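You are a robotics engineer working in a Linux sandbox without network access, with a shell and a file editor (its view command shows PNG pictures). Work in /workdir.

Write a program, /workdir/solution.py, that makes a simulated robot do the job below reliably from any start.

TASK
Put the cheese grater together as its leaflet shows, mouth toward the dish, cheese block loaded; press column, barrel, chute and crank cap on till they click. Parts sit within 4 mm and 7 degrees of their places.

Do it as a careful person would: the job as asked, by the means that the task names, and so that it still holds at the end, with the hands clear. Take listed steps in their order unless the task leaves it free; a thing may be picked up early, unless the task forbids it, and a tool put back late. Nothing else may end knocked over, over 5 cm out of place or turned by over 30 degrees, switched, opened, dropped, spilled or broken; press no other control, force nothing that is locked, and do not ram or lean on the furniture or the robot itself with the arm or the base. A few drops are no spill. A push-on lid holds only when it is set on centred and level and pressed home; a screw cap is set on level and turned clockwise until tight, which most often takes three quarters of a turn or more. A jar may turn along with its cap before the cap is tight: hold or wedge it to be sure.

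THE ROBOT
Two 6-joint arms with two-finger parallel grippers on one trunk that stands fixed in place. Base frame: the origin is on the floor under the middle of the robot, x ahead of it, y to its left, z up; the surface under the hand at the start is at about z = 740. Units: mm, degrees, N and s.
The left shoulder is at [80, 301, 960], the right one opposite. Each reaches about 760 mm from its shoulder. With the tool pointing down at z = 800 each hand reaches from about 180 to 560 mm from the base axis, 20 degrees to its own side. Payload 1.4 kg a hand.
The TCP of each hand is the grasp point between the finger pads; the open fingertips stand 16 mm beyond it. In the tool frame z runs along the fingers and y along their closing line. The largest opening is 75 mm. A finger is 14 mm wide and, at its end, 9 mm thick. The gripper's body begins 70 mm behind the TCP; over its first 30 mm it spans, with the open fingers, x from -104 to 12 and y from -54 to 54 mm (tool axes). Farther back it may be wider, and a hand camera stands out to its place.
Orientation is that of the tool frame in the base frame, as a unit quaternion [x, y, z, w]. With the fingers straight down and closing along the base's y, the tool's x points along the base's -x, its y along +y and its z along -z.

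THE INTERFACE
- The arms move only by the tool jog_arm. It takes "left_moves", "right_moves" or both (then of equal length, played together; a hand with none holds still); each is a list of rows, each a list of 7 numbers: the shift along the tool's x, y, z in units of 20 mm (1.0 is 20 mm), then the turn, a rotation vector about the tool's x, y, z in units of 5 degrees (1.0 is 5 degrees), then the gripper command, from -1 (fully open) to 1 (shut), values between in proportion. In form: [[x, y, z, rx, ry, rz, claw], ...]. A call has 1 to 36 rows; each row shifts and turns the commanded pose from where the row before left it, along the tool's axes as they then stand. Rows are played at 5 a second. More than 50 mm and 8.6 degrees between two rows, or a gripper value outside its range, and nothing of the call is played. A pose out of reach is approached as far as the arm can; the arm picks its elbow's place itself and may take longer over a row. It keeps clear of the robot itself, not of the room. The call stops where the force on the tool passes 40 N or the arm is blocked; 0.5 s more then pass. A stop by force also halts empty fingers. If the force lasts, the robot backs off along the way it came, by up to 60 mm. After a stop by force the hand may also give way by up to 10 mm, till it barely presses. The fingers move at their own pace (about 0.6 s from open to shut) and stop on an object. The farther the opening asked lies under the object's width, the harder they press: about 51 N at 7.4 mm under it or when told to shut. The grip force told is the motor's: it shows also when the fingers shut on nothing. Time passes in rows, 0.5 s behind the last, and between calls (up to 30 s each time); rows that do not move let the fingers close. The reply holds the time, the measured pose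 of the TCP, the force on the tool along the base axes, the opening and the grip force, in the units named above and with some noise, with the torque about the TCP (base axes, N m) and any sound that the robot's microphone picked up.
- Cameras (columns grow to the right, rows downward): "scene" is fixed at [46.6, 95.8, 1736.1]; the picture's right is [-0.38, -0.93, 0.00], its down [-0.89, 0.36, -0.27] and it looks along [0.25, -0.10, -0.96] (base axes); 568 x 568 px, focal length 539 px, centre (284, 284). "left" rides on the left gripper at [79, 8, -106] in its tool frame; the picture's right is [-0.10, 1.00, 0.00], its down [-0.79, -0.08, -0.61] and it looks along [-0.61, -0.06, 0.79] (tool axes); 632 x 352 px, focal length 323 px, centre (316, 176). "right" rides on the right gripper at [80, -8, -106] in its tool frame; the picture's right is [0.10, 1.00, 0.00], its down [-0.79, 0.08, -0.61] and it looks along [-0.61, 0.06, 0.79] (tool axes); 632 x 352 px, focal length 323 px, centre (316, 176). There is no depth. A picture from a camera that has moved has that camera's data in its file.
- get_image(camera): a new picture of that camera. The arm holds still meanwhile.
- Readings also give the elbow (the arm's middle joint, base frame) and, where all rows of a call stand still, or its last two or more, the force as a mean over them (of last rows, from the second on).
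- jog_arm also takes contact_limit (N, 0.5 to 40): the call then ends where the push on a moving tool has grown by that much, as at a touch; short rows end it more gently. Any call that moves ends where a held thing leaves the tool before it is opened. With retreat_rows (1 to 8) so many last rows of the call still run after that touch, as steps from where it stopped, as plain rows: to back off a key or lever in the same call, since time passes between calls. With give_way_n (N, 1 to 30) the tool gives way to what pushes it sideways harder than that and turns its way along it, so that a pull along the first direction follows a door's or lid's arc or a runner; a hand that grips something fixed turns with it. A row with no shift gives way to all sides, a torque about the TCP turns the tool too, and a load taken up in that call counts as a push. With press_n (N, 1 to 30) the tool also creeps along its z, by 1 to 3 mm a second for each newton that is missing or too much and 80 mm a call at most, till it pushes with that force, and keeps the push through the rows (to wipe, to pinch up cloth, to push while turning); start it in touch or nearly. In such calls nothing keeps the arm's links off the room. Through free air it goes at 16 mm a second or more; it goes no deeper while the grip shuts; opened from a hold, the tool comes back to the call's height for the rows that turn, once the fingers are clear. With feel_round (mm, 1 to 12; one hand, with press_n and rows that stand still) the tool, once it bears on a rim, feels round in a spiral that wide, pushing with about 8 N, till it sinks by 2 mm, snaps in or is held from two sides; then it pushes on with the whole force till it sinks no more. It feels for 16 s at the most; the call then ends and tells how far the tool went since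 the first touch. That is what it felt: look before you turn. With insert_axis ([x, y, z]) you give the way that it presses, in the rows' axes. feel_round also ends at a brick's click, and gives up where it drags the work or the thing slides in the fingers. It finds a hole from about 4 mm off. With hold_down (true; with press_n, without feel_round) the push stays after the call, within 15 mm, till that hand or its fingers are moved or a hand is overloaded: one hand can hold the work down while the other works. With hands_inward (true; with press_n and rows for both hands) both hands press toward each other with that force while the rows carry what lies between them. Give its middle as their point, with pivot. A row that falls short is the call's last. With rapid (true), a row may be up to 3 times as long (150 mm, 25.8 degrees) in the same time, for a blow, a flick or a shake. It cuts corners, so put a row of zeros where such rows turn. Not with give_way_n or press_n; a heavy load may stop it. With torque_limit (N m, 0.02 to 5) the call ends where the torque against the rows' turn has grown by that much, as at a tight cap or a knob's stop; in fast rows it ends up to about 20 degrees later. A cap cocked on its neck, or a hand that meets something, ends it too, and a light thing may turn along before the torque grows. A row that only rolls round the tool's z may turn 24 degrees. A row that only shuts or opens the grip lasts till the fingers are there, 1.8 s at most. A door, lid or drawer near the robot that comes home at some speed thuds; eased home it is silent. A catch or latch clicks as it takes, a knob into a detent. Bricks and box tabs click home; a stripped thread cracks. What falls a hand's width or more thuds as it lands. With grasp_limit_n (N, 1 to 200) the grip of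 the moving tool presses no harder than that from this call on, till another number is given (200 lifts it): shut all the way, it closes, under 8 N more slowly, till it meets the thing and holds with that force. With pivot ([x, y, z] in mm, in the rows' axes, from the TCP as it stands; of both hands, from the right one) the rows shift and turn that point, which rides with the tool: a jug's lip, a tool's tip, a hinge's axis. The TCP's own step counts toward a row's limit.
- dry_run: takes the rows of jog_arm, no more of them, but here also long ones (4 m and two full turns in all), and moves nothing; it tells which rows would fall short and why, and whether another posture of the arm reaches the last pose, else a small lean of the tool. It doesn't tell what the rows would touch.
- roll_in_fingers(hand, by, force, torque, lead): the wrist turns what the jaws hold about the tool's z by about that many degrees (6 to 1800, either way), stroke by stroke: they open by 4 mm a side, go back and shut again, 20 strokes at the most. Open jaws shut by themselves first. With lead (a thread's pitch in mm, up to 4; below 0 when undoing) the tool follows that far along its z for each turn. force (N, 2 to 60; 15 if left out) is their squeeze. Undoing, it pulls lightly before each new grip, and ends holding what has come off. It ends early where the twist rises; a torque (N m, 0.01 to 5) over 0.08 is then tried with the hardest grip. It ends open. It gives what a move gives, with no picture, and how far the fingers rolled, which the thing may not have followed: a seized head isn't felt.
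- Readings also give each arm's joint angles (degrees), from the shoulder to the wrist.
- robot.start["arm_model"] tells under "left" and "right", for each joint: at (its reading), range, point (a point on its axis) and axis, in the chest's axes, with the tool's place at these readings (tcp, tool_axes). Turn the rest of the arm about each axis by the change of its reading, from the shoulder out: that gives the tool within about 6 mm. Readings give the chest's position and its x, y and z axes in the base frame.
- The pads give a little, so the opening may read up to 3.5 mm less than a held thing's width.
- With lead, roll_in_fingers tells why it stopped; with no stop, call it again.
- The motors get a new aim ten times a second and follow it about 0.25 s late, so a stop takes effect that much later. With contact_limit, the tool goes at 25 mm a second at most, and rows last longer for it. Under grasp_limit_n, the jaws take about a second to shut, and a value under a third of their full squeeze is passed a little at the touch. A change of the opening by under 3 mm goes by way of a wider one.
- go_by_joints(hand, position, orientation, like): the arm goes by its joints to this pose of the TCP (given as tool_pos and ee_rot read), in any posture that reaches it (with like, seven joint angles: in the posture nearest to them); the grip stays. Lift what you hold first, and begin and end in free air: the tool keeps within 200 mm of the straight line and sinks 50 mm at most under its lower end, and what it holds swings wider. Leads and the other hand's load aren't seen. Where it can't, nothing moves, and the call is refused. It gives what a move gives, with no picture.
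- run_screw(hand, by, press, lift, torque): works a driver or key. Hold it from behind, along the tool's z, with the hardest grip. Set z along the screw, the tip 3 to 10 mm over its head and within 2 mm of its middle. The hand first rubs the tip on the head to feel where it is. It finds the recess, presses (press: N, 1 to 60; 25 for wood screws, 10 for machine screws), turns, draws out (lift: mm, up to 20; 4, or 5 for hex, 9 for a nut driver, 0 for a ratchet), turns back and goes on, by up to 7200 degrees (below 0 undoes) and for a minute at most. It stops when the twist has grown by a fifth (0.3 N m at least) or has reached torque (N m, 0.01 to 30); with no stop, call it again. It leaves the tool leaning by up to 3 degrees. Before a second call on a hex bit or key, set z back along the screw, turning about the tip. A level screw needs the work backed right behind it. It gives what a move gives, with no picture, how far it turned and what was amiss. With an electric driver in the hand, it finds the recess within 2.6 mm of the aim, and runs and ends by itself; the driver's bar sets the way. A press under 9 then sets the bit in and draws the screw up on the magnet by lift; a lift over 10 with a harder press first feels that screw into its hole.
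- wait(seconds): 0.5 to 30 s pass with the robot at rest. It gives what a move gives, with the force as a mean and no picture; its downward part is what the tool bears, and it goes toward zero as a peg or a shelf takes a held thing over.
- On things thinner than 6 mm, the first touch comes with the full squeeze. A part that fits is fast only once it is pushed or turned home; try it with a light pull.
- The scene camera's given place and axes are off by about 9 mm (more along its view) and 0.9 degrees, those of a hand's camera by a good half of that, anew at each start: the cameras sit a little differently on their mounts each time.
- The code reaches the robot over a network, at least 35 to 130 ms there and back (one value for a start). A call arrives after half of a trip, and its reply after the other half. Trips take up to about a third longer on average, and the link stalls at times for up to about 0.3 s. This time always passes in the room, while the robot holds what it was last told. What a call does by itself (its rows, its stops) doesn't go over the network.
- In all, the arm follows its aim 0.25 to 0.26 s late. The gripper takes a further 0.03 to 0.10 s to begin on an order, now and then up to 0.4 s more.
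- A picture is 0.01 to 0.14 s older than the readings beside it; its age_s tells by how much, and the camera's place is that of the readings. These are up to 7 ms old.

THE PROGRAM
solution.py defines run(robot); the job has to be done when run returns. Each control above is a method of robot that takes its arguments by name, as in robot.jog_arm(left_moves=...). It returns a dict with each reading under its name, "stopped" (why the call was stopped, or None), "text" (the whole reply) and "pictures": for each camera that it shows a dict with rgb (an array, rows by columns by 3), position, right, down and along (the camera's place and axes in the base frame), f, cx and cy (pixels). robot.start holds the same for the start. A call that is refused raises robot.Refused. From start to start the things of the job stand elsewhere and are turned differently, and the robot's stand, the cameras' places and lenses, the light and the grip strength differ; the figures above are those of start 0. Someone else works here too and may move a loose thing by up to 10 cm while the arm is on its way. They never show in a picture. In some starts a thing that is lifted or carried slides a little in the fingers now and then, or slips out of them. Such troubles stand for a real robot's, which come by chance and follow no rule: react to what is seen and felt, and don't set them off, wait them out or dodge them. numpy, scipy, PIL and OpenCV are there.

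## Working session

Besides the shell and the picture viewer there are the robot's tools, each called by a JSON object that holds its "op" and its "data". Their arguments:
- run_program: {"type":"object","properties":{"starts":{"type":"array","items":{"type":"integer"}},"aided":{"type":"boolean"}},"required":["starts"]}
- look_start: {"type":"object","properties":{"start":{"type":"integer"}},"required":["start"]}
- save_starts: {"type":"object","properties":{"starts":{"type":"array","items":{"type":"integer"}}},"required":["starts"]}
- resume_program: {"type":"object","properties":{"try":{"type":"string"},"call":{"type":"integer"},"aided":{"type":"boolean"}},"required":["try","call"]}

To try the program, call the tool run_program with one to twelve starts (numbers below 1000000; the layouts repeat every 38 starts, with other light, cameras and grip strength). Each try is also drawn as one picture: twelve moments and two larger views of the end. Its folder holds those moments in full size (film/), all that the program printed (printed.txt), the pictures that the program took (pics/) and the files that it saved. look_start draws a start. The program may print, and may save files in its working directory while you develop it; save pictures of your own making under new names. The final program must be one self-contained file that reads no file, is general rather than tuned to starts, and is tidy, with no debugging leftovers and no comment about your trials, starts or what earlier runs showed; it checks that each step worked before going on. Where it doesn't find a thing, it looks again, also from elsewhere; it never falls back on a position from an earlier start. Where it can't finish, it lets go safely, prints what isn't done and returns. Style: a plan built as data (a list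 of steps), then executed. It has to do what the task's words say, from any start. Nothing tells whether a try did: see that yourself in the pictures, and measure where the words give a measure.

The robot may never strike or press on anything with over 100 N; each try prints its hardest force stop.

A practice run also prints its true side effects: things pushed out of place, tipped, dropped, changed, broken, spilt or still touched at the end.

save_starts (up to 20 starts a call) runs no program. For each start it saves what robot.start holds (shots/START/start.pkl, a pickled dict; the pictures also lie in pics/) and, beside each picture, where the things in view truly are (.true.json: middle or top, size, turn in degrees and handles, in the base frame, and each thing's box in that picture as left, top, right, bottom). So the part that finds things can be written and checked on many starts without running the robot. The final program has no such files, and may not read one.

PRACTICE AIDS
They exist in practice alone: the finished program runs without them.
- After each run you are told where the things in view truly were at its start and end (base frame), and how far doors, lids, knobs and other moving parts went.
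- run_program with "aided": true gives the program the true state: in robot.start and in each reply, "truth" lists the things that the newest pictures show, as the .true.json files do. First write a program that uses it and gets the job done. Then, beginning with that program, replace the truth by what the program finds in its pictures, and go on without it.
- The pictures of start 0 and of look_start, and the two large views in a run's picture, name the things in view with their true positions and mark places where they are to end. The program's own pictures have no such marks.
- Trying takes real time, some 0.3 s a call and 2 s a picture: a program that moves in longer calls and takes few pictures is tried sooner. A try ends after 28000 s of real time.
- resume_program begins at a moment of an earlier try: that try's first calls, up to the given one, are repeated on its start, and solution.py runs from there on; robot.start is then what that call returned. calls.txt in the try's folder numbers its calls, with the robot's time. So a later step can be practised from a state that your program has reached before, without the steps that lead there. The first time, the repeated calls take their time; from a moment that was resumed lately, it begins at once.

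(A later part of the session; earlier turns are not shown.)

```bash
cd /workdir && cat src/k_planner.py src/l_skills.py
```

```text
# ---------------------------------------------------------------- choosing hands, grasps and stops

LIFT = 45 * Z


@dataclass
class Move:
    """One carry: which hand takes the part by which of its grasps, and to which goal or to which stop on the table."""
    hand: Hand
    grasps: Grasps
    index: int
    score: float
    goal: int = None
    stop: np.ndarray = None
    origin: np.ndarray = None

    def __post_init__(self):
        self.grasp, self.width, self.gap = (values[self.index] for values in (self.grasps.poses, self.grasps.widths, self.grasps.gaps))


def dragging(start, ends, shares):
    """The poses at these shares of a straight drag over the table, to each of these ends."""
    ends, shares = inv(start) @ ends, np.array(shares)
    return start @ pose(ends[..., None, :3, 3] * shares[:, None]) @ spin(Z, yaw_of(ends)[..., None] * shares)


def assembled(stand):
    """The poses of the parts of the finished grater, in their order."""
    built = {"foot": stand}
    for seat in SEATS:
        built[seat.part] = built[seat.base] @ seat.at
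    return built


class Planner(Cell):
    STOP_COST = 7.0

    def __init__(self, robot):
        super().__init__(robot)
        self.grasps = {name: Grasps(name, self.parts.get(name, self.parts["drum"]).shape) for name in GRIPS}
        self.restlessness = 0.0

    def stops(self, part, shunned=None):
        """Sets of poses at spots on the table that are well apart from each other, the other things and some balls."""
        turns, radius = spin(Z, np.arange(0, 360, 20)), norm(part.shape.corners[:, :2], axis=1).max()
        rests = [turns[:5] if part.period == 1 else turns]
        for rest in [part.shape.resting(spin(Y, 92.2))] if part.name == "drum" else part.rests[1:]:
            rolls = np.arange(0, 360, {"cap": 18, "dish": 30, "drum": 90}.get(part.name, part.period))
            rests, radius = rests + [*(turns[:, None] @ rest @ spin(Z, rolls))], max(radius, 0.82 * part.shape.radius)
        (near, right), (far, left) = self.span
        spots = grid(np.arange(near + max(radius - 25, 0), far + 1, 12), np.arange(right, left + 1, 12), [TABLE + 8])
        space = self.space([part])
        space.balls = shunned
        balls = np.c_[spots, np.full(len(spots), radius)][:, None] + np.outer((0, 2 * part.shape.middle[2] - 20), (0, 0, 1, 0))
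        room = space.clearance(balls, table=False)
        room -= 0.01 * norm(spots[:, :2] - (400, 60), axis=1)
        while room.max() > 6:
            spot = spots[room.argmax()]
            room[norm(spots - spot, axis=1) < 42] = 0
            yield standing(*spot[:2], 0) @ np.vstack(rests)

    def choose(self, part, lift, goals, away, costs, without=()):
        """The first carry on the best way of the part to one of these poses, if need be by way of the table."""
        grasps, space = self.grasps[part.name], self.space([part, *without])

        def rate(places, away):
            return np.hstack([grasps.rate(hand, space, places, away) for hand in self.hands])

        def weaker(a, b):
            return 0.8 * np.minimum(a, b) + 0.1 * (a + b)

        taking, ending = rate(part.world()[None], lift)[0], rate(goals, away) - costs
        enough = weaker(taking.max(), ending.max()) - self.STOP_COST - 2
        scores = weaker(taking, ending.max(0))
        stops, stopping = [HERE], np.full((1, len(scores)), -np.inf)
        onward = stopping
        for tried, places in enumerate(self.stops(part)):
            if scores.max() >= enough - 0.7 * tried:
                break
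            stops, stopping, worth = [*stops, *places], np.vstack([stopping, rate(places, LIFT)]), ending.max(0)
            for _ in range(3):
                onward = weaker(stopping, weaker(stopping, worth).max(1, keepdims=True)) - self.STOP_COST
                worth = np.maximum(worth, onward.max(0))
            scores = weaker(taking, worth)
        best = (scores + self.restlessness * self.rng.random(len(scores))).argmax()
        LOG("choose", self, part, taking, ending, stops, scores)  # dev
        side, index = divmod(best, len(grasps.poses))
        if ending[:, best].max() >= onward[:, best].max():
            return Move(self.hands[side], grasps, index, scores[best], goal=ending[:, best].argmax())
        return Move(self.hands[side], grasps, index, scores[best], stop=stops[onward[:, best].argmax()])

    def grater(self, stand, before):
        """The room with the grater on this stand, as far as it is built when the turn of some part comes."""
        built = assembled(stand)
        placed = [(self.parts[name].shape, built[name]) for name in list(built)[:list(built).index(before)]]
        return Space(self.room, placed + [(part.shape, part.world()) for part in self.scene.known() if part.name == "hopper"])

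    def reach_later(self, part, places, stand):
        """How well a part could be picked up from these places when its turn comes."""
        space = self.grater(stand, part.name)
        return np.max([self.grasps[part.name].rate(hand, space, places, LIFT) for hand in self.hands], (0, 2))

    def hemmed_in(self):
        """The loose parts over which the grater would grow."""
        stand = self.parts["foot"].world()
        return [part for part in self.loose() if part.name != "dish"
                and self.reach_later(part, part.world()[None], stand)[0] < min(self.reach_later(part, part.world()[None], shift(y=999))[0] - 4, 24)]

    def ease(self, stand):
        """How well one hand could work at the crank and the other at the mouth, with the foot standing so."""
        built, space = assembled(stand), self.grater(stand, "drum")
        built["flange"], built["drum"], axis = built["drum"], built["drum"] @ shift(z=-9), built["drum"][:3, 2]

        def rate(name, hand, away):
            return self.grasps[name].rate(hand, space, built[name][None], away * axis).max()

        best = -np.inf
        for hand in self.hands:
            if (crank := rate("crank", hand, 45)) > 0:
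                other = self.other(hand)
                best = max(best, min(crank, rate("cap", hand, 35), rate("flange", other, -20), rate("drum", other, -80)))
        return best

    def choose_stand(self):
        """The shortest drag of the foot to where the work is easy, and the loose parts that are in its way."""
        foot, grasps, loose = self.parts["foot"], self.grasps["foot"], self.loose()
        start = foot.world()
        yaws = [yaw_of(start), *grid((90, -90), (0, 12, -12, 24, -24)).sum(1)]
        x, y, yaw = grid(np.arange(260, 540, 20), np.arange(-60, 200, 20), yaws).T
        ways = dragging(start, standing(x, y, yaw), np.linspace(0, 1, 9))
        corners = apply(ways, foot.shape.corners[foot.shape.corners[:, 2] < 1])
        front = min(self.span[0][0] - 15, corners[0, 0, :, 0].min())
        clear = (self.room.distance(corners) > 25) & (corners[..., 0] > front) & (corners[..., 1] > self.room.mill + 185)
        into = inv(ways)
        hit = np.array([foot.shape.distance(apply(into, np.r_[apply(part.world(), part.shape.middle)[:2], TABLE + 5])).min(1)
                        < norm(part.shape.corners[:, :2], axis=1).max() + 10 for part in loose]).T
        costs = np.add(*apart(start, ways[:, -1])) + 70 * hit.sum(1)
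        for k in sorted(np.flatnonzero(clear[:, -1].all(1)), key=costs.__getitem__):
            if self.ease(ways[k, -1]) > 32:
                blockers = list(compress(loose, hit[k]))
                space = self.space([foot, *blockers, self.parts["dish"]] if self.parts["dish"].bearer else [foot, *blockers])
                scores = np.array([grasps.rate(hand, space, ways[k], 0 * Z).min(0) for hand in self.hands])
                if scores.max() > 15:
                    side, index = np.unravel_index(scores.argmax(), scores.shape)
                    return Move(self.hands[side], grasps, index, scores.max()), ways[k], blockers
        raise Setback("no better place was found for the foot")
# ---------------------------------------------------------------- handling the parts

class Handler(Planner):
    def read_square(self):
        """Looks at the drum's shaft from close by, and turns the drum's frame to the flats of its square."""
        drum, scores = self.parts["drum"], []
        there = drum.world()
        point, axis = apply(there, 82 * Z), there[:3, 2]
        across = unit(np.cross(axis, Z + 0.3 * X))
        sides = [axis + spoke for spoke in spokes(3)] if axis[2] > 0.7 else [axis + 1.3 * Z + k * across for k in (-0.8, 0.8, 0)]
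        hands = [hand for hand in self.hands if not hand.held and self.viewpoint(hand, point, 170, 0, sides[0]) is not None]
        for hand in sorted(hands, key=lambda hand: norm(point - shoulder(hand.side))):
            self.park(self.other(hand))
            self.set_gap(hand, OPEN)
            for side in sides:
                if "drum" in self.look_at(hand, point, 170, side=side):
                    scores.append(self.scene.square_scores(self.view, hand.camera))
                    LOG("square", self, ROLLS[scores[-1].argmax()], scores[-1].max())  # dev
            if np.sum(scores, 0).max() > 0.3:
                break
        if not scores or not drum.known():
            raise Setback("the drum's shaft was not seen")
        drum.roll(ROLLS[np.sum(scores, 0).argmax()])
        drum.roll(90 * np.argmin((drum.world() @ spin(Z, (0, 90, 180, 270)))[:, 2, 0]))
        LOG("rolled", self, drum)  # dev

    def seize(self, part, move):
        """Brings the fingers round a part, looking on the way, and shuts them."""
        hand, planned = move.hand, part.world()

        def track():
            end = part.world() @ move.grasp
            return Track(hand, end, end[:3, 2], np.zeros(3))

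        self.park(self.other(hand))
        self.set_gap(hand, move.gap)
        self.go(hand, track().at(HOVER))
        for back, seek in ((24, [part.name] * (part.name != "drum" and part.bearer is None)), (0, [])):
            if part.name not in self.look(hand, seek) or np.any(np.array(apart(planned, part.world())) > 12):
                raise Setback(f"the {part.name} is not where it was")
            self.line_up(track(), back, 2.0 if back else 0.9, 16 if back else 8)
        self.set_gap(hand, 0, grasp_limit_n=SQUEEZE.get(part.name, 200))
        if not -5 < hand.gap - move.width < 3:
            self.set_gap(hand, move.gap)
            raise Setback(f"the {part.name} was not caught")
        held = inv(hand.world()) @ part.world()
        hand.held, hand.grip, hand.move = part, hand.gap, move
        move.origin = planned
        part.put(hand, shift(y=-(held @ move.grasp)[1, 3]) @ held, spread(1, 1, 1, 1.5, 1.5, 1.5))

    def pick(self, part, move, away):
        self.seize(part, move)
        move.hand.haven = pose(away) @ move.hand.world()
        self.creep(move.hand, move.hand.haven, 23)
        self.inspect(move.hand)

    def sees_held(self, hand):
        """Looks at what the hand holds, and at what lies beyond."""
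        part = hand.held
        if hand.gap < hand.grip - 2.5:
            hand.held = None
            part.lose(toppled=True)
            raise Setback(f"the {part.name} slipped from the fingers")
        for slide in (1.2, 5):
            into = adjoint(inv(part.local))
            self.belief.forget(part.slot, into @ spread(slide, 0.2, slide, 0.3, 2 * slide, 0.3) @ into.T, 1.0)
            if part.name in self.look(hand):
                return True
        return False

    def inspect(self, hand):
        if not self.sees_held(hand):
            raise Setback(f"the {hand.held.name} is not seen in the fingers")

    def release(self, hand):
        self.set_gap(hand, hand.move.gap)
        hand.held, hand.haven = None, hand.world() @ shift(z=-HOVER)

    def withdraw(self, hand):
        if apart(hand.world(), hand.haven)[0] > 4:
            self.creep(hand, hand.haven, 19)

    def set_down(self, hand, there):
        part = hand.held

        def track():
            return Track(hand, there @ inv(part.local), -Z, apply(part.local, part.shape.middle))

        self.go(hand, track().at(45))
        seen = self.sees_held(hand)
        down = track()
        self.line_up(down, 3 if seen else 15, 1.5, 14)
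        self.slide(down, -4, 2, 2)
        self.relax(hand)
        self.release(hand)
        part.lay(there, 3, 3)
        self.withdraw(hand)
        if part.name not in self.look(hand, [part.name] * (part.name != "drum")):
            part.sightings = 0

    def put_away(self, hand):
        """Sets what the hand holds down on a free spot."""
        part, move = hand.held, hand.move
        self.sees_held(hand)
        self.park(self.other(hand))
        for places in self.stops(part):
            scores = move.grasps.rate(hand, self.space([part]), places, LIFT)[:, move.index]
            if scores.max() > 0:
                return self.set_down(hand, places[scores.argmax()])
        self.set_down(hand, move.origin)

    def set_aside(self, part, stand, shunned=None):
        """Moves a loose part to a free spot, from which it can still be taken with the grater on this stand."""
        goals, reach = np.zeros((0, 4, 4)), np.zeros(0)
        for places in self.stops(part, shunned):
            places = places[places[:, 2, 2] > 0.99]
            goals, reach = np.vstack([goals, places]), np.r_[reach, self.reach_later(part, places, stand)]
            if np.sum(reach > 34) > 2 * len(places):
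                break
        costs = np.minimum(36 - reach, 99)[:, None]
        if not len(goals) or (move := self.choose(part, LIFT, goals, LIFT, costs)).score < -10:
            raise Setback(f"the {part.name} is in the way and cannot be moved")
        self.pick(part, move, LIFT)
        self.set_down(move.hand, goals[move.goal] if move.stop is None else move.stop)

    def grater_has_room(self):
        return self.parts["dish"].bearer is not None or not self.hemmed_in()

    def give_grater_room(self):
        self.set_aside(self.hemmed_in()[0], self.parts["foot"].world())

    def foot_stands_well(self):
        foot = self.parts["foot"]
        return self.parts["column"].bearer is foot or self.ease(foot.world()) > 24

    def move_foot(self):
        """Clears the way, and drags the foot by its peg."""
        foot = self.parts["foot"]
        move, way, blockers = self.choose_stand()
        LOG("stand", self, way[0], way[-1], blockers)  # dev
        swept = carried(way, grid(np.linspace(-70, 70, 7), (-35, 0, 35), [8], [15])).reshape(-1, 4)
        for part in blockers:
            self.set_aside(part, way[-1], swept)
        hand = move.hand
        self.seize(foot, move)
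        start, count = foot.world(), int(np.add(*apart(way[0], way[-1])) / 8) + 1
        for there in dragging(start, standing(*way[-1, :2, 3], yaw_of(way[-1])), [*np.arange(1, count) / count, 1, 1]):
            self.nudge({hand: hand.turns_for(shift(z=1) @ there @ inv(foot.local), 0 * Z) + hand.lag - hand.idle_lag()})
        self.let_go_of_foot(hand)
        self.withdraw(hand)
        self.look(hand, ["foot"])

    def let_go_of_foot(self, hand):
        foot = hand.held
        self.relax(hand)
        foot.lay(standing(*foot.world()[:2, 3], yaw_of(foot.world())), 4, 4)
        foot.sightings = 0
        self.release(hand)

    def recover(self):
        """Gets both hands empty and into free air."""
        self.relax(*self.hands)
        for hand in self.hands:
            if hand.held is self.parts["foot"]:
                self.let_go_of_foot(hand)
            self.withdraw(hand)
        for hand in self.hands:
            if hand.held:
                self.put_away(hand)

    def hands_clear(self):
        return all(not hand.held and np.abs(hand.q - REST).max() <= 5 for hand in self.hands)

    def stand_clear(self):
        for hand in self.hands:
            self.park(hand)
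```

```bash
cd /workdir && cat src/m_fitting.py src/z_main.py dev/devlog.py dev/main.py
```

```text
# ---------------------------------------------------------------- putting the parts together

class Joining:
    """A held part on its way to its seat."""

    def __init__(self, seat, at, hand, base, clicks):
        self.seat, self.at, self.hand, self.part, self.base, self.clicks = seat, at, hand, hand.held, base, clicks
        self.aside, self.twist, self.backing = np.zeros(3), 0.0, None

    def track(self):
        there, tip = self.base.world() @ self.at, np.array(self.seat.tip, float)
        end = there @ pose(tip + self.aside) @ spin(Z, self.twist) @ pose(-tip) @ inv(self.part.local)
        return Track(self.hand, end, self.seat.way * there[:3, 2], apply(self.part.local, tip))


class Fitter(Handler):
    SEARCH = np.vstack([np.zeros((2, 3)), 1.3 * spokes(4), 2.4 * spokes(6)[[1, 4, 2, 5, 0, 3]]])

    def __init__(self, robot):
        super().__init__(robot)
        self.seated, self.snapped = set(), []

    def fetch(self, seat):
        """Gets the part into a hand, held so that it can go on its seat."""
        part, base = self.parts[seat.part], self.parts[seat.base]
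        for _ in range(6):
            if not self.parts_found():
                self.find_parts()
            if seat.part == "drum":
                self.read_square()
            goals = base.world() @ seat.variants() @ shift(z=-seat.way * seat.left)
            away = -seat.way * goals[0, :3, 2] * (seat.depth - seat.left + 25)
            lift = away if part.bearer else LIFT
            unaided = [seat.base == "drum" and self.backing_scores(self.other(hand), self.space()).max() < 0 for hand in self.hands]
            wish = part, lift, goals, away, np.hstack([seat.costs(self.grasps[part.name].poses) + 99 * alone for alone in unaided])
            move = self.choose(*wish)
            if move.score < 14 and self.make_room(wish, move.score):
                continue
            if move.score < -30:
                raise Setback(f"no grasp takes the {part.name} to its place")
            self.pick(part, move, lift)
            if move.stop is None:
                return move
            self.set_down(move.hand, move.stop)
        raise Setback(f"the {part.name} could not be taken the right way")

    def make_room(self, wish, score):
        """Sets aside a loose part without which a carry would be much easier; tells whether there was one."""
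        part, _, goals, *_ = wish
        others = [other for other in self.loose() if other is not part]
        others.sort(key=lambda other: min(apart(other.world(), there)[0] for there in (part.world(), goals[0])))
        for count in range(1, len(others[:4]) + 1):
            move = self.choose(*wish, without=others[:count])
            if move.score > score + 6:
                tools = np.array([part.world(), goals[move.goal] if move.stop is None else part.world()]) @ move.grasp
                hands = carried(tools, np.vstack([PALM_BALLS, (0, 0, -20, 45)]) + (0, 0, 0, 8)).reshape(-1, 4)
                self.set_aside(others[count - 1], self.parts["foot"].world(), hands)
                return True
        return False

    def engage(self, joining):
        """Lines the part up with its seat and takes it in as far as a light push does."""
        hand, seat = joining.hand, joining.seat
        for joining.aside in self.SEARCH:
            self.creep(hand, joining.track().at(seat.depth + 9), 9)
            self.inspect(hand)
            if not joining.base.known():
                raise Setback(f"the {seat.base} is not where it was")
            track = joining.track()
            self.line_up(track, seat.depth + 2, 0.6, 3.6)
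            LOG("press", self, joining, "lined")  # dev
            self.slide(track, seat.depth - 5, 3.5, 1.5)
            if track.left() < seat.depth - 3:
                self.slide(track, seat.left, 4, 3 if seat.left else 2)
                LOG("press", self, joining, "engaged")  # dev
                return track
            LOG("press", self, joining, "missed")  # dev
            self.relax(hand)
        raise Setback(f"the {seat.part} did not go in")

    def lower(self, joining, track):
        """Lets the part come to rest."""
        if not joining.seat.left:
            self.slide(track, -3, 4, 1.5)
        return track

    def drive(self, joining, track):
        """Presses harder and harder till this part has clicked, and any that had come undone below it."""
        for _ in range(4):
            if self.clicks - self.pops < len({*self.snapped, joining.part}) or track.left() > 2.5:
                self.slide(track, -4, joining.seat.push, 1.2)
        return track

    def twist_on(self, joining, track):
        """Tries the crank at other turns till it takes the square, and then turns it to hang down."""
        for twist in (7, -7, 14, -14, 22, -22, 32, -32, 42, None):
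            if track.left() < 4:
                break
            if twist is None:
                raise Setback("the crank did not take the square")
            self.relax(joining.hand)
            joining.twist = twist
            track = joining.track()
            self.line_up(track, 10.5, 0.8, 3)
            self.slide(track, 0, 4, 1.5)
            LOG("press", self, joining, f"twist {twist}")  # dev
        self.slide(track, -1.5, 4, 1.5)
        self.relax(joining.hand)
        joining.base.roll(joining.twist)
        down = -joining.base.world()[2, :2]
        joining.twist = np.clip(np.degrees(np.arctan2(down[1], down[0])), -25, 25)
        upright = joining.track()
        if leeway(joining.hand.joints_at(np.array([upright.end, upright.end @ shift(z=-HOVER)]))).min() > 2:
            self.creep(joining.hand, upright.at(track.short()), 3, track.point)
            joining.base.roll(joining.twist)
        joining.twist = 0
        return joining.track()

    def pinch(self, joining, track):
        """Presses the cap on with both hands at once, so that the grater bears none of it."""
        backing = joining.backing
        home = backing.short()
        for push in np.arange(2, joining.seat.push, 1.5):
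            if self.clicks > joining.clicks and track.left() < 3:
                break
            track.push = backing.push = push
            self.nudge({track.hand: track.turns(track.short() - 0.5), backing.hand: backing.turns(home - BENDING * push)})
            LOG("slide", self, track)  # dev
            LOG("slide", self, backing)  # dev
        self.relax(track.hand, backing.hand)
        return track

    def fitted(self, seat):
        part = self.parts[seat.part]
        if part not in self.seated or not isinstance(part.bearer, Part):
            return False
        upright = [snapped for snapped in self.snapped if snapped.name != "cap"]
        if upright[-1:] == [part] and self.clicks - self.pops < len(self.snapped):
            return False
        return part in self.snapped if seat.push else part.misses < 4

    def fit(self, seat):
        """Puts a part on its seat; one that is there already is first pressed again, or looked at again."""
        part, base = self.parts[seat.part], self.parts[seat.base]
        if part.bearer is base and seat.finish == "drive" and (part in self.snapped or seat.offset(part.local)[0] < 6):
            return self.press_again(seat)
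        if part.bearer is base:
            self.confirm(seat)
            if self.fitted(seat):
                return
        move = self.fetch(seat)
        joining = Joining(seat, seat.variants()[move.goal], move.hand, base, self.clicks)
        self.go(move.hand, joining.track().at(seat.depth + 25))
        self.inspect(move.hand)
        if seat.base == "drum":
            joining.backing = self.back_drum([self.other(move.hand)])
            joining.clicks = self.clicks
        self.complete(joining, self.engage(joining))

    def press_again(self, seat):
        part = self.parts[seat.part]
        move = self.choose(part, 0 * Z, part.world()[None], 0 * Z, np.tile(seat.costs(self.grasps[part.name].poses)[0], 2))
        if move.score == -np.inf:
            raise Setback(f"no grasp presses the {part.name} home")
        at = min(seat.variants(), key=lambda at: apart(at, part.local)[1])
        self.seize(part, move)
        joining = Joining(seat, at, move.hand, self.parts[seat.base], self.clicks - (part in self.snapped))
        self.complete(joining, joining.track())
        self.pops = min(self.pops, self.clicks - len(self.snapped))

    def complete(self, joining, track):
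        """Takes an engaged part home, leaves it there and looks how it sits."""
        seat, part = joining.seat, joining.part
        try:
            track = getattr(self, seat.finish)(joining, track)
        except Setback:
            if track.left() > 3.5 and part not in self.snapped:
                raise
        LOG("press", self, joining, "finished")  # dev
        self.relax(joining.hand)
        LOG("press", self, joining, "relaxed")  # dev
        if seat.push and self.clicks > joining.clicks and track.short() < 3.5 and part not in self.snapped:
            self.snapped.append(part)
        self.leave(joining, track.short() * (seat.part != "cheese"))
        self.confirm(seat)
        LOG("seated", self, part, joining.at)  # dev
        if seat.part == "drum" and part in self.seated:
            self.read_square()

    def leave(self, joining, short):
        """Lets go of a part on its seat and takes the hands away; the drum is first pushed the rest of the way."""
        seat = joining.seat
        joining.part.put(joining.base, joining.at @ shift(z=-seat.way * short), spread(1, 1, 2, 1.5, 1.5, 3))
        self.release(joining.hand)
        self.withdraw(joining.hand)
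        if seat.part == "drum":
            self.look(joining.hand)
            self.back_drum(self.hands)
        for hand in self.hands:
            self.withdraw(hand)
        self.loosen()

    def confirm(self, seat):
        """Looks, if need be from several sides, how the part sits; if it is not seen there, looks whether it fell."""
        part = self.parts[seat.part]
        hand = min(self.hands, key=lambda hand: apart(hand.world(), part.world())[0])
        seen = part.name in self.look(hand)
        for side in spokes(3):
            if seen and seat.holds(part.local):
                break
            self.belief.forget(part.slot, spread(1.5, 1.5, 2, 2, 2, 2), 1.0)
            self.park(self.other(hand))
            there = part.world()
            seen |= part.name in self.look_at(hand, apply(there, part.shape.middle), 210, side=0.6 * side + Z - seat.way * there[:3, 2])
        if not seen and part not in self.snapped:
            felt = part.bearer, part.local
            part.lose(toppled=True)
            self.sweep(part.known, 10)
            if not part.known():
                part.put(*felt, spread(1, 1, 2, 1.5, 1.5, 3))
        part.misses = 0
        self.seated.discard(part)
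        if part.bearer and (seat.holds(part.local) or part in self.snapped):
            self.seated.add(part)

    def loosen(self):
        """Allows for what a push may have done to the parts that are together."""
        for part in self.scene.known():
            if part.name == "foot":
                self.belief.forget(part.slot, spread(0.7, 0.7, 0, 0, 0, 0.4), 1.0)
            elif isinstance(part.bearer, Part):
                self.belief.forget(part.slot, spread(0.5, 0.5, 0.5, 0.5, 0.5, 0.5), 1.0)

    def flange(self):
        return pose(self.parts["drum"].world()[:3, 3], (self.parts["barrel"].world() @ spin(Y, 90))[:3, :3])

    def backing_scores(self, hand, space):
        return self.grasps["flange"].rate(hand, space, self.flange()[None], -20 * self.flange()[:3, 2])[0]

    def back_drum(self, hands):
        """Sets two fingertips against the drum's flange, pushes it home and stays there."""
        drum, grasps, axis = self.parts["drum"], self.grasps["flange"], self.flange()[:3, 2]
        spaces = [self.space(hand=hand) for hand in hands]
        if self.other(hands[0]).held:
            spaces[0].balls = np.vstack([spaces[0].balls, carried(pose(-40 * axis), spaces[0].balls)])
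        scores = np.array([self.backing_scores(hand, space) for hand, space in zip(hands, spaces)])
        LOG("backing", self, scores.max(1))  # dev
        if scores.max() == -np.inf:
            raise Setback("no hand gets behind the drum")
        side, k = np.unravel_index(scores.argmax(), scores.shape)
        hand = hands[side]
        self.set_gap(hand, 47)
        self.go(hand, pose(-20 * axis) @ self.flange() @ grasps.poses[k])
        self.look(hand)
        track = Track(hand, self.flange() @ grasps.poses[k], axis, 16 * Z)
        self.line_up(track, 0, 0.9, 7)
        self.slide(track, drum.local[0, 3] + DRUM_HOME - 9, 3, 1.3)
        self.relax(hand)
        drum.local[0, 3] = -DRUM_HOME
        self.belief.forget(drum.slot, spread(0.5, 0.5, 2, 0.5, 0.5, 0), 1.0)
        return track
# ---------------------------------------------------------------- the job

@dataclass
class Seat:
    """Where a part goes on its base, and how."""
    part: str
    base: str
    at: np.ndarray
    period: float
    depth: float
    finish: str
    push: float = 0
    way: int = -1
    left: float = 0
    tip: tuple = (0, 0, 0)
    play: tuple = (0,)

    def variants(self):
        return self.at @ spin(Z, grid(np.arange(0, 360, self.period), self.play).sum(1))

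    def offset(self, local):
        """How far a part's tip is from its place on the base, and how much the part leans."""
        off = inv(self.at) @ local
        return norm(apply(off, np.array(self.tip)) - self.tip), np.degrees(np.arccos(min(off[2, 2], 1)))

    def holds(self, local):
        return np.all(np.less(self.offset(local), (3.8, 6)))

    def costs(self, grasps):
        """For each variant and grasp: for being turned, for a seat out of the camera's sight, and for pushing askew."""
        ahead = apply(inv(grasps), self.tip + 15 * self.way * Z) - (80, 0, -106)
        blind = np.clip(np.degrees(np.arctan2(ahead[:, 0], ahead[:, 2])) + 14, 0, 20) * (self.way < 0)
        askew = np.degrees(np.arccos(np.clip(self.way * grasps[:, 2, 2], -1, 1)))
        return 0.6 * np.abs(grid(np.arange(0, 360, self.period), self.play)[:, 1:]) + 0.5 * blind + 0.002 * self.push * askew


BENDING, DRUM_HOME = 0.15, 41.4
SQUEEZE = {"cheese": 15, "dish": 20}
SEATS = [
    Seat("dish", "foot", shift(-35.5, 0, 13.1), 30, 5, "lower"),
    Seat("column", "foot", shift(45, 0, 17.6), 90, 19, "drive", 28),
    Seat("barrel", "foot", shift(41, 0, 71.6), 360, 15, "drive", 28),
    Seat("drum", "barrel", shift(-41.4, 0, 48) @ spin(Y, 90), 90, 60, "lower", 0, 1, 9, (0, 0, 68), (0, 5, -5, 12, -12, 25, -25)),
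    Seat("crank", "drum", shift(25.2, 0, 76.3), 360, 20, "twist_on", tip=(-25.2, 0, 0)),
    Seat("cap", "drum", shift(z=86), 30, 10, "pinch", 24),
    Seat("chute", "barrel", shift(4, 0, 79.2), 180, 7, "drive", 28),
    Seat("cheese", "chute", shift(z=-7.5), 180, 50.5, "lower", left=32),
    Seat("pusher", "chute", shift(z=28.5), 180, 14.5, "lower"),
]


@dataclass(eq=False)
class Step:
    """One step of the plan: what it is for, what does it, and what tells that it is done."""
    aim: str
    do: callable
    done: callable
    details: tuple = ()


PLAN = [
    Step("find the parts", Fitter.find_parts, Fitter.parts_found),
    Step("stand the foot where both hands can work", Fitter.move_foot, Fitter.foot_stands_well),
    Step("move the parts over which the grater would grow", Fitter.give_grater_room, Fitter.grater_has_room),
    *[Step(f"put the {seat.part} in its place", Fitter.fit, Fitter.fitted, (seat,)) for seat in SEATS],
    Step("take the hands away", Fitter.stand_clear, Fitter.hands_clear),
]
TRIES = 6


def attempt(action, *details):
    """Tells whether an action ran to its end, and prints why if it did not."""
    try:
        action(*details)
        return True
    except (Setback, np.linalg.LinAlgError) as setback:
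        print(f"setback: {setback}")
        LOG("SETBACK", None, traceback.format_exc(limit=-6))  # dev
        return False


def run(robot):
    execute(Fitter(robot))


def execute(fitter):
    """Always does the first step that is not done, so that what comes undone is done again."""
    tries = dict.fromkeys(PLAN, 0)
    while step := next((step for step in PLAN if not step.done(fitter, *step.details)), None):
        if tries[step] >= TRIES:
            break
        fitter.restlessness = min(4 * tries[step], 10)
        CHECKPOINT(fitter, step.aim)  # dev
        finished = attempt(step.do, fitter, *step.details)
        tries[step] += 0.25 if finished and step.done(fitter, *step.details) else 1
        if not finished:
            any(attempt(fitter.recover) for _ in range(4))
    if step:
        attempt(fitter.stand_clear)
        print("not done:", "; ".join(later.aim for later in PLAN[PLAN.index(step):-1] or [step]))
    else:
        print("the grater is put together")
# dev-only logging
import pickle, time, io, base64, traceback, zlib, re
np.set_printoptions(precision=1, suppress=True, linewidth=250)
_NAMES={'grater foot':'foot','cheese dish':'dish','grater column':'column','grater barrel':'barrel','grater drum':'drum','grater crank':'crank','crank cap':'cap','feed chute':'chute','cheese block':'cheese','cheese pusher':'pusher'}
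_S=dict(calls=0,truth={},f=None,t=0,n=0)
def P(*a):
    if _S['f'] is None: _S['f']=open('log.txt','w')
    print(f"[{_S['calls']} {_S['t']:.0f}s]",*a,file=_S['f'],flush=True)
def DEBUG(*a): pass
class Counting:
    def __init__(s,r): s.r=r; s.start=r.start; s.Refused=r.Refused
    def __getattr__(s,n):
        def f(**k):
            _S['calls']+=1
            out=getattr(s.r,n)(**k); _S['t']=out.get('time_s',_S['t'])
            tr=out.get('truth')
            if tr and n=='get_image':
                for t in (tr['things'] if isinstance(tr,dict) else tr):
                    if t['name'] in _NAMES: _S['truth'][_NAMES[t['name']]]=(_S['calls'],t)
            return out
        return f
def _fmt(T): return f"{T[:3,3]} yaw {yaw_of(T):.0f} tilt {np.degrees(np.arccos(np.clip(T[2,2],-1,1))):.0f}"
def _tr(n):
    if n not in _S['truth']: return ''
    c,t=_S['truth'][n]; return f"truth@{c} {t['centre']} yaw {t['yaw']} tilt {t['tilt']} z {t['foot_top_z']}"
def LOG(kind,c,*a):
    if kind=='jog':
        rows,opt,r=a
        for k,v in rows.items():
            h=c.hands[k.startswith('right')]; v=np.array(v); W=h.world()
            P(' jog',h.name[0],len(v),'sum',(v[:,:6].sum(0)*c.ROW),'at',W[:3,3],'F',h.force,'gap',h.gap,opt or '',r['stopped'] or '')
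        t=[l for l in r['text'].splitlines() if l and not re.match(r'(left|right|time|chest|truth)',l)]
        if t: P('   text:',' | '.join(t)[:400])
    elif kind=='look':
        h,view,m=a; seen=inv(h.camera.world())
        P('LOOK',h.name[0],' '.join(f'{n}:{x.support:.2f}/{x.count}/{x.surprise:.0f}' for n,x in m.items()),'| miss',[p.name for p in c.parts.values() if p.misses and p.known()],'lost',[p.name for p in c.parts.values() if not p.known()])
        if h.held: P('   held',to_step(h.held.local))
        im=cv2.resize(view.rgb[:,:,::-1],None,fx=2,fy=2,interpolation=cv2.INTER_CUBIC); kn=c.scene.known()
        for p in kn:
            at=seen@p.world(); s=Sighting(view,p.shape,at,[(o.shape,seen@o.world()) for o in kn if o is not p],reach=3)
            if not len(s.points): continue
            for q,w in zip(view.project(apply(at,s.points))*2+.5,s.equations(at,1.0)[2]):
                cv2.circle(im,(int(q[0]*16),int(q[1]*16)),14,((0,255,0) if p.name in m else (0,255,255)) if w>.3 else (255,0,255),-1,cv2.LINE_AA,4)
        cv2.imwrite(f"look_{_S['calls']:04d}.jpg",im,[cv2.IMWRITE_JPEG_QUALITY,85])
    elif kind=='fingers':
        h,m=a; P('fingers',h.name,m and round(m.support,2),h.camera.local[:3,3])
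    elif kind=='choose':
        p,taking,ending,stops,scores=a
        P('CHOOSE',p.name,_fmt(p.world()),_tr(p.name),f'take {taking.max():.0f} end {ending.max():.0f} direct {np.minimum(taking,ending.max(0)).max():.0f} stops {len(stops)} score {scores.max():.0f}')
    elif kind=='press':
        j,n=a; P('PRESS',n,j.part.name,f'left {j.track().left():.1f}',to_step(inv(j.base.world()@j.at)@j.part.world()),'F',j.hand.force,'clicks',c.clicks,c.pops)
    elif kind=='slide':
        t,=a; P('  slide',t.hand.name[0],f'short {t.short():.1f} left {t.left():.1f} push {t.push:.1f} res {-t.hand.force@t.way:.1f} side',t.miss()-t.way*t.short(),'F',t.hand.force,'lag',t.hand.lag)
    elif kind=='step':
        h,t,p=a; P('  step',h.name[0],'miss',apply(t,p)-apply(h.world(),p),f'{apart(t,h.world())[1]:.1f}','lag',h.lag)
    elif kind=='seated':
        p,at=a; P('SEATED',p.name,p in c.seated,p in c.snapped,to_step(inv(at)@p.local) if p.bearer else 'OFF',_tr(p.name),'|',_tr(p.bearer.name) if p.bearer else '')
    elif kind=='stand': P('STAND',_fmt(a[0]),'->',_fmt(a[1]),[p.name for p in a[2]],_tr('foot'))
    elif kind=='SETBACK': P('SETBACK',' < '.join(re.findall(r', in (\w+)',a[0])[::-1]),'::',a[0].strip().splitlines()[-1][-150:])
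    elif kind=='rolled': P('ROLLED',_fmt(a[0].world()),'x',a[0].world()[:3,0]*57.3,_tr('drum'))
    else: P(kind,*a)
class _Pk(pickle.Pickler):
    def persistent_id(s,o):
        if isinstance(o,type) and globals().get(o.__name__) is o and o.__module__==Shape.__module__: return ('class',o.__name__)
        if isinstance(o,(Counting,View,Grasps,Move)): return ('none',)
        if isinstance(o,Shape): return ('none',)
    def reducer_override(s,o):
        if type(o).__module__==Shape.__module__ and not isinstance(o,type): return (object.__new__,(type(o),),o.__dict__)
        return NotImplemented
class _Un(pickle.Unpickler):
    def persistent_load(s,i): return globals()[i[1]] if i[0]=='class' else None
def CHECKPOINT(c,tag):
    b=io.BytesIO(); _Pk(b).dump((c,_S['calls'])); open(f"ck_{_S['calls']:04d}.bin",'wb').write(zlib.compress(b.getvalue())); P('STEP',tag)
def RESTORE(robot,blob):
    c,_S['calls']=_Un(io.BytesIO(zlib.decompress(base64.b64decode(blob)))).load(); c.robot=robot; sh=catalogue()
    for n,p in c.parts.items(): p.shape=sh[n]; p.rests[0]=HERE; p.colours,p.mark,p.period,p.support=LOOKS[n]
    PATCH(c,robot); c.scene.square=sh['square']; c.grasps={n:Grasps(n,c.parts.get(n,c.parts["drum"]).shape) for n in GRIPS}
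    return c
def PATCH(c,robot): pass
def run(robot):
    robot=Counting(robot)
    try:
        f=RESTORE(robot,BLOB) if BLOB else Fitter(robot)
        execute(f); CHECKPOINT(f,'end')
    except Exception: P('CRASH',traceback.format_exc()); print(traceback.format_exc()[-300:])
```

```bash
cd /workdir && for s in 1 2; do echo "=== $s"; grep -n 'SETBACK\|STEP\|CHOOSE\|SEATED\|STAND' runs/020_start$s/log.txt | cut -c1-200; done
```

```text
=== 1
1:[0 0s] STEP find the parts
47:[45 62s] STEP put the dish in its place
48:[45 62s] CHOOSE dish [597.3 275.4 740. ] yaw 1 tilt 0 truth@45 [604.0, 260.0, 757.0] yaw -160.0 tilt 0 z [740.0, 775.0] take 37 end 37 direct 37 stops 1 score 37
184:[120 141s] SEATED dish True False [-0.5  0.6  0.9  0.   0.2 -0. ] truth@120 [401.0, 150.0, 770.0] yaw -133.0 tilt 0 z [753.0, 788.0] | truth@120 [399.0, 114.0, 758.0] yaw -90.0 tilt 0 z [740.0, 77
185:[120 141s] STEP put the column in its place
186:[120 141s] CHOOSE column [353.8 372.9 740.2] yaw 6 tilt 0 truth@120 [364.0, 361.0, 774.0] yaw -175.0 tilt 0 z [740.0, 809.0] take 37 end 37 direct 36 stops 1 score 36
222:[143 171s] SETBACK inspect < fit < attempt :: <run_path>.Setback: the column is not seen in the fingers
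255:[163 194s] STEP put the column in its place
256:[163 194s] CHOOSE column [366.8 -17.5 740. ] yaw -1 tilt 0 truth@163 [367.0, -27.0, 774.0] yaw 178.0 tilt 0 z [740.0, 809.0] take 37 end 37 direct 37 stops 1 score 37
270:[172 206s] SETBACK seize < pick < fetch < fit < attempt :: <run_path>.Setback: the column is not where it was
279:[176 211s] STEP find the parts
290:[186 229s] STEP put the column in its place
291:[186 229s] CHOOSE column [365.2 -17.2 740. ] yaw 90 tilt 0 truth@186 [367.0, -27.0, 774.0] yaw 178.0 tilt 0 z [740.0, 809.0] take 37 end 37 direct 37 stops 1 score 37
403:[247 291s] SEATED column True True [-0.7 -0.5  0.2  0.1  0.5  0.3] truth@247 [399.0, 69.0, 793.0] yaw 180.0 tilt 0 z [758.0, 827.0] | truth@247 [399.0, 114.0, 758.0] yaw -90.0 tilt 0 z [740.0, 776
404:[247 291s] STEP put the barrel in its place
405:[247 291s] CHOOSE barrel [392.6 288.1 739.8] yaw -163 tilt 0 truth@247 [400.0, 276.0, 783.0] yaw -164.0 tilt 0 z [740.0, 826.0] take 37 end 36 direct 24 stops 19 score 30
465:[286 342s] CHOOSE barrel [379.6 -60.6 740. ] yaw 39 tilt 0 truth@286 [383.0, -74.0, 783.0] yaw 39.0 tilt 0 z [740.0, 826.0] take 37 end 36 direct 34 stops 1 score 34
576:[347 410s] SEATED barrel True True [-0.4  0.8  2.  -0.   0.6 -0.1] truth@347 [400.0, 73.0, 857.0] yaw -90.0 tilt 0 z [813.0, 900.0] | truth@347 [399.0, 114.0, 758.0] yaw -90.0 tilt 0 z [740.0, 776
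577:[347 410s] STEP put the drum in its place
592:[357 426s] CHOOSE drum [465.2 382.8 739.9] yaw -142 tilt 0 truth@357 [475.0, 367.0, 788.0] yaw 38.0 tilt 0 z [740.0, 836.0] take 37 end 36 direct -inf stops 463 score 23
665:[403 494s] CHOOSE drum [409.9 -22.5 767.2] yaw -34 tilt 92 truth@403 [377.0, -66.0, 766.0] yaw -32.0 tilt 92 z [734.0, 797.0] take 37 end 36 direct 15 stops 78 score 27
734:[447 562s] CHOOSE drum [340.  -22.2 766.8] yaw -139 tilt 91 truth@447 [380.0, -65.0, 766.0] yaw -149.0 tilt 92 z [734.0, 797.0] take 34 end 36 direct 24 stops 78 score 26
802:[491 620s] CHOOSE drum [334.5 -23.6 766.6] yaw 58 tilt 92 truth@491 [375.0, -66.0, 765.0] yaw 60.0 tilt 92 z [732.0, 798.0] take 37 end 36 direct 28 stops 1 score 29
974:[587 728s] SEATED drum True False [ 0.4  0.2 -1.1 -0.4  1.5 -0.1] truth@587 [399.0, 65.0, 861.0] yaw 162.0 tilt 92 z [830.0, 891.0] | truth@587 [399.0, 71.0, 857.0] yaw -90.0 tilt 2 z [813.0, 901.
989:[597 747s] STEP put the crank in its place
990:[597 747s] CHOOSE crank [518.   30.7 739.9] yaw 103 tilt 0 truth@597 [522.0, 17.0, 759.0] yaw 102.0 tilt 0 z [740.0, 778.0] take 33 end 36 direct 33 stops 1 score 33
1124:[674 836s] SEATED crank True False [ 0.2 -0.2 -0.9  0.2  0.1  0. ] truth@674 [400.0, 20.0, 834.0] yaw 104.0 tilt 95 z [796.0, 871.0] | truth@674 [400.0, 65.0, 861.0] yaw 138.0 tilt 91 z [832.0, 8
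1125:[674 836s] STEP put the cap in its place
1126:[674 836s] CHOOSE cap [434.6   8.7 740. ] yaw 5 tilt 0 truth@674 [438.0, -4.0, 747.0] yaw -174.0 tilt 0 z [740.0, 755.0] take 30 end 34 direct 30 stops 1 score 31
1515:[874 1042s] SEATED cap True True [ 0.7  0.7  0.1  0.9  0.4 -0. ] truth@874 [400.0, 18.0, 860.0] yaw 1.0 tilt 91 z [845.0, 875.0] | truth@874 [400.0, 65.0, 861.0] yaw 31.0 tilt 91 z [832.0, 889.0]
1516:[874 1042s] STEP put the chute in its place
1517:[874 1042s] CHOOSE chute [490.8 228.9 739.9] yaw 16 tilt 0 truth@874 [497.0, 215.0, 761.0] yaw 15.0 tilt 0 z [740.0, 783.0] take 37 end 35 direct 35 stops 1 score 35
1881:[1068 1232s] SETBACK engage < fit < attempt :: <run_path>.Setback: the chute did not go in
1917:[1089 1254s] STEP put the chute in its place
1918:[1089 1254s] CHOOSE chute [447.3 -33.4 740. ] yaw -21 tilt 0 truth@1089 [452.0, -46.0, 761.0] yaw -22.0 tilt 0 z [740.0, 783.0] take 37 end 36 direct 31 stops 1 score 32
1924:[1094 1266s] SETBACK seize < pick < fetch < fit < attempt :: <run_path>.Setback: the chute is not where it was
1925:[1094 1266s] STEP find the parts
1929:[1097 1272s] STEP put the chute in its place
1930:[1097 1272s] CHOOSE chute [447.3 -32.3 740. ] yaw 158 tilt 0 truth@1097 [452.0, -46.0, 761.0] yaw -22.0 tilt 0 z [740.0, 783.0] take 36 end 36 direct 31 stops 1 score 32
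2005:[1140 1321s] SEATED chute True True [ 0.8 -0.2 -0.4 -0.5  0.7  0.9] truth@1140 [400.0, 68.0, 914.0] yaw -89.0 tilt 0 z [892.0, 936.0] | truth@1140 [400.0, 73.0, 856.0] yaw -89.0 tilt 0 z [813.0, 
2006:[1140 1321s] STEP put the cheese in its place
2007:[1140 1321s] CHOOSE cheese [ 654.5 -101.   740. ] yaw 122 tilt 0 truth@1140 [658.0, -116.0, 758.0] yaw -58.0 tilt 0 z [740.0, 776.0] take 27 end 35 direct 27 stops 1 score 28
2125:[1205 1393s] SEATED cheese True False [ 0.   0.1 -0.8 -0.1  0.3  0.6] truth@1205 [401.0, 70.0, 903.0] yaw -89.0 tilt 3 z [885.0, 922.0] | truth@1205 [400.0, 68.0, 914.0] yaw -89.0 tilt 0 z [892.0
2126:[1205 1393s] STEP put the pusher in its place
2127:[1205 1393s] CHOOSE pusher [483.5 104.2 740.2] yaw -2 tilt 0 truth@1205 [489.0, 90.0, 771.0] yaw -2.0 tilt 0 z [740.0, 802.0] take 37 end 37 direct 34 stops 1 score 34
2229:[1262 1458s] SEATED pusher True False [-0.6  1.  -0.2  1.9 -0.  -0.3] truth@1262 [405.0, 68.0, 953.0] yaw 91.0 tilt 2 z [921.0, 984.0] | truth@1262 [402.0, 69.0, 914.0] yaw -89.0 tilt 2 z [892.0,
2230:[1262 1458s] STEP take the hands away
2232:[1263 1462s] STEP end
=== 2
1:[0 0s] STEP find the parts
54:[52 71s] STEP put the dish in its place
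55:[52 71s] CHOOSE dish [450.3 175.9 739.9] yaw -7 tilt 0 truth@52 [447.0, 172.0, 757.0] yaw 105.0 tilt 0 z [740.0, 775.0] take 37 end 37 direct 37 stops 1 score 37
129:[95 124s] SEATED dish True False [ 0.4  0.6  0.8  0.1 -0.1 -0. ] truth@95 [320.0, 103.0, 770.0] yaw 79.0 tilt 0 z [753.0, 788.0] | truth@95 [322.0, 68.0, 758.0] yaw -89.0 tilt 0 z [740.0, 776.0]
130:[95 124s] STEP find the parts
141:[105 144s] STEP put the column in its place
142:[105 144s] CHOOSE column [539.2 -30.2 740. ] yaw 76 tilt 0 truth@105 [535.0, -33.0, 774.0] yaw 165.0 tilt 0 z [740.0, 809.0] take 37 end 37 direct 35 stops 1 score 35
181:[130 176s] SETBACK inspect < fit < attempt :: <run_path>.Setback: the column is not seen in the fingers
233:[162 209s] STEP put the column in its place
234:[162 209s] CHOOSE column [444.  143.9 740. ] yaw 2 tilt 0 truth@162 [443.0, 143.0, 774.0] yaw 92.0 tilt 0 z [740.0, 809.0] take 37 end 37 direct 37 stops 1 score 37
275:[187 241s] SETBACK inspect < fit < attempt :: <run_path>.Setback: the column is not seen in the fingers
311:[210 267s] STEP put the column in its place
312:[210 267s] CHOOSE column [438.2 139.9 740. ] yaw 0 tilt 0 truth@210 [438.0, 138.0, 774.0] yaw 89.0 tilt 0 z [740.0, 809.0] take 37 end 37 direct 37 stops 1 score 37
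345:[231 293s] SETBACK inspect < fit < attempt :: <run_path>.Setback: the column is not seen in the fingers
381:[254 320s] STEP put the column in its place
382:[254 320s] CHOOSE column [435.  141.2 740. ] yaw 0 tilt 0 truth@254 [434.0, 139.0, 774.0] yaw 90.0 tilt 0 z [740.0, 809.0] take 37 end 37 direct 37 stops 1 score 37
419:[277 348s] SETBACK inspect < fit < attempt :: <run_path>.Setback: the column is not seen in the fingers
455:[299 374s] STEP put the column in its place
456:[299 374s] CHOOSE column [437.3 141.7 740. ] yaw 0 tilt 0 truth@299 [435.0, 140.0, 774.0] yaw 91.0 tilt 0 z [740.0, 809.0] take 37 end 37 direct 37 stops 1 score 37
460:[302 380s] SETBACK seize < pick < fetch < fit < attempt :: <run_path>.Setback: the column is not where it was
461:[302 380s] STEP find the parts
468:[308 392s] STEP put the column in its place
469:[308 392s] CHOOSE column [436.  141.4 740. ] yaw 2 tilt 0 truth@308 [435.0, 140.0, 774.0] yaw 91.0 tilt 0 z [740.0, 809.0] take 37 end 37 direct 37 stops 1 score 37
473:[311 396s] SETBACK seize < pick < fetch < fit < attempt :: <run_path>.Setback: the column is not where it was
474:[311 396s] STEP find the parts
482:[318 409s] STEP end
```

```bash
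cd /workdir && cat dev/mont.py; sed -n 142,235p runs/020_start2/log.txt | grep -v ' jog\|  step\|  slide' | cut -c1-220; sed -n 456,482p runs/020_start2/log.txt | grep -v ' jog\|  step\|  slide' | cut -c1-220; ls runs/020_start2 | head -80 | tr '\n' ' '; ls runs/020_start2/pics | head
```

```text
import sys,cv2,numpy as np,os
d=sys.argv[1]; ims=[]
for n in sys.argv[2:]:
    im=cv2.imread(f'{d}/look_{int(n):04d}.jpg'); s=1.0 if len(sys.argv)<=3 else .62
    im=cv2.resize(im,None,fx=s,fy=s,interpolation=cv2.INTER_AREA); cv2.putText(im,n,(5,18),0,.6,(0,0,255),2); ims.append(im)
if len(ims)>1 and len(ims)%2: ims.append(ims[0]*0)
cv2.imwrite('/workdir/view/a.png',ims[0] if len(ims)==1 else np.vstack([np.hstack(ims[k:k+2]) for k in range(0,len(ims),2)]))
[105 144s] CHOOSE column [539.2 -30.2 740. ] yaw 76 tilt 0 truth@105 [535.0, -33.0, 774.0] yaw 165.0 tilt 0 z [740.0, 809.0] take 37 end 37 direct 35 stops 1 score 35
[110 154s] LOOK l column:0.66/200/4 pusher:0.84/131/3 cap:0.84/93/3 | miss [] lost []
[115 160s] LOOK l column:0.72/191/8 pusher:0.85/88/2 cap:0.80/81/2 | miss [] lost []
[125 170s] LOOK l pusher:0.85/190/1 column:0.67/101/1 cap:0.82/93/2 | miss [] lost []
[125 170s]    held [  19.1   -0.3   32.3 -108.6 -110.5   30.2]
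[128 175s] LOOK l foot:0.86/130/6 pusher:0.83/135/1 cheese:0.89/112/2 cap:0.80/93/3 chute:0.82/26/1 | miss ['column'] lost []
[128 175s]    held [  19.1   -0.3   32.3 -108.6 -110.5   30.2]
[130 176s] LOOK l foot:0.84/131/2 pusher:0.84/135/0 cheese:0.90/112/1 cap:0.79/93/1 chute:0.82/26/0 | miss ['column'] lost []
[130 176s]    held [  19.1   -0.3   32.3 -108.6 -110.5   30.2]
[130 176s] SETBACK inspect < fit < attempt :: <run_path>.Setback: the column is not seen in the fingers
[132 178s] LOOK l foot:0.86/131/2 pusher:0.84/134/0 cheese:0.90/113/0 cap:0.82/93/2 chute:0.81/25/0 | miss ['column'] lost []
[132 178s]    held [  19.1   -0.3   32.3 -108.6 -110.5   30.2]
[134 179s] LOOK l foot:0.86/132/2 pusher:0.84/134/0 cheese:0.90/113/0 cap:0.81/93/1 chute:0.81/25/0 | miss ['column'] lost []
[134 179s]    held [  19.1   -0.3   32.3 -108.6 -110.5   30.2]
[137 184s] LOOK l dish:0.77/260/1 foot:0.76/390/7 hopper:0.76/78/0 pusher:0.80/190/3 chute:0.77/28/0 drum:0.77/96/0 cap:0.87/93/1 | miss ['column'] lost []
[137 184s]    held [  19.1   -0.3   32.3 -108.6 -110.5   30.1]
[139 185s] LOOK l dish:0.77/258/1 foot:0.75/390/4 hopper:0.79/74/0 pusher:0.80/190/0 chute:0.76/29/0 drum:0.78/96/0 cap:0.87/93/1 | miss ['column'] lost []
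[139 185s]    held [  19.1   -0.3   32.3 -108.6 -110.5   30.1]
[162 209s] LOOK l dish:0.75/246/2 foot:0.67/205/4 hopper:0.80/254/1 column:0.73/200/13 chute:0.78/144/0 cheese:0.91/94/0 crank:0.70/84/0 drum:0.69/50/0 pusher:0.92/26/0 | miss [] lost []
[162 209s] STEP put the column in its place
[162 209s] CHOOSE column [444.  143.9 740. ] yaw 2 tilt 0 truth@162 [443.0, 143.0, 774.0] yaw 92.0 tilt 0 z [740.0, 809.0] take 37 end 37 direct 37 stops 1 score 37
[299 374s] CHOOSE column [437.3 141.7 740. ] yaw 0 tilt 0 truth@299 [435.0, 140.0, 774.0] yaw 91.0 tilt 0 z [740.0, 809.0] take 37 end 37 direct 37 stops 1 score 37
[302 380s] LOOK l hopper:0.80/288/2 dish:0.76/250/2 foot:0.66/370/3 chute:0.61/198/1 cheese:0.91/117/0 crank:0.60/41/0 pusher:0.97/25/0 | miss [] lost ['column']
[302 380s] SETBACK seize < pick < fetch < fit < attempt :: <run_path>.Setback: the column is not where it was
[302 380s] STEP find the parts
[305 387s] LOOK l chute:0.78/221/0 crank:0.69/208/0 pusher:0.82/196/0 cheese:0.89/105/1 foot:0.80/98/1 cap:0.92/93/0 barrel:0.82/71/1 dish:0.77/53/1 column:0.71/210/0 | miss [] lost []
[308 392s] LOOK l dish:0.77/287/3 column:0.71/261/2 chute:0.78/225/3 foot:0.80/200/2 crank:0.71/204/0 pusher:0.76/199/2 cap:0.91/94/0 drum:0.70/60/0 | miss [] lost []
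[308 392s] STEP put the column in its place
[308 392s] CHOOSE column [436.  141.4 740. ] yaw 2 tilt 0 truth@308 [435.0, 140.0, 774.0] yaw 91.0 tilt 0 z [740.0, 809.0] take 37 end 37 direct 37 stops 1 score 37
[311 396s] LOOK l dish:0.83/272/0 foot:0.58/339/4 chute:0.82/170/3 cheese:0.86/103/1 crank:0.66/104/1 | miss [] lost ['column']
[311 396s] SETBACK seize < pick < fetch < fit < attempt :: <run_path>.Setback: the column is not where it was
[311 396s] STEP find the parts
[314 401s] LOOK l drum:0.70/330/1 dish:0.76/294/5 foot:0.86/398/23 chute:0.89/187/3 crank:0.73/95/1 cap:0.87/49/0 pusher:0.64/34/0 cheese:0.98/22/0 column:0.67/203/2 | miss [] lost []
[317 406s] LOOK l column:0.69/260/3 foot:0.79/194/2 crank:0.67/209/0 chute:0.78/190/3 pusher:0.82/139/0 cheese:0.91/117/0 dish:0.70/104/1 cap:0.93/94/0 drum:0.76/78/0 | miss [] lost []
[318 409s] STEP end
calls.txt ck_0000.bin ck_0052.bin ck_0095.bin ck_0105.bin ck_0162.bin ck_0210.bin ck_0254.bin ck_0299.bin ck_0302.bin ck_0308.bin ck_0311.bin ck_0318.bin film film.png log.txt look_0020.jpg look_0023.jpg look_0026.jpg look_0029.jpg look_0033.jpg look_0036.jpg look_0039.jpg look_0042.jpg look_0045.jpg look_0049.jpg look_0052.jpg look_0057.jpg look_0061.jpg look_0069.jpg look_0072.jpg look_0077.jpg look_0095.jpg look_0099.jpg look_0102.jpg look_0105.jpg look_0110.jpg look_0115.jpg look_0125.jpg look_0128.jpg look_0130.jpg look_0132.jpg look_0134.jpg look_0137.jpg look_0139.jpg look_0162.jpg look_0165.jpg look_0170.jpg look_0182.jpg look_0185.jpg look_0187.jpg look_0189.jpg look_0191.jpg look_0194.jpg look_0210.jpg look_0213.jpg look_0218.jpg look_0226.jpg look_0229.jpg look_0231.jpg look_0233.jpg look_0235.jpg look_0238.jpg look_0254.jpg look_0257.jpg look_0262.jpg look_0272.jpg look_0275.jpg look_0277.jpg look_0279.jpg look_0281.jpg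 look_0284.jpg look_0299.jpg look_0302.jpg look_0305.jpg look_0308.jpg look_0311.jpg look_0314.jpg look_0317.jpg pics 000_left.json
000_left.png
000_right.json
000_right.png
000_scene.json
000_scene.png
002_left.json
002_left.png
005_left.json
005_left.png
```

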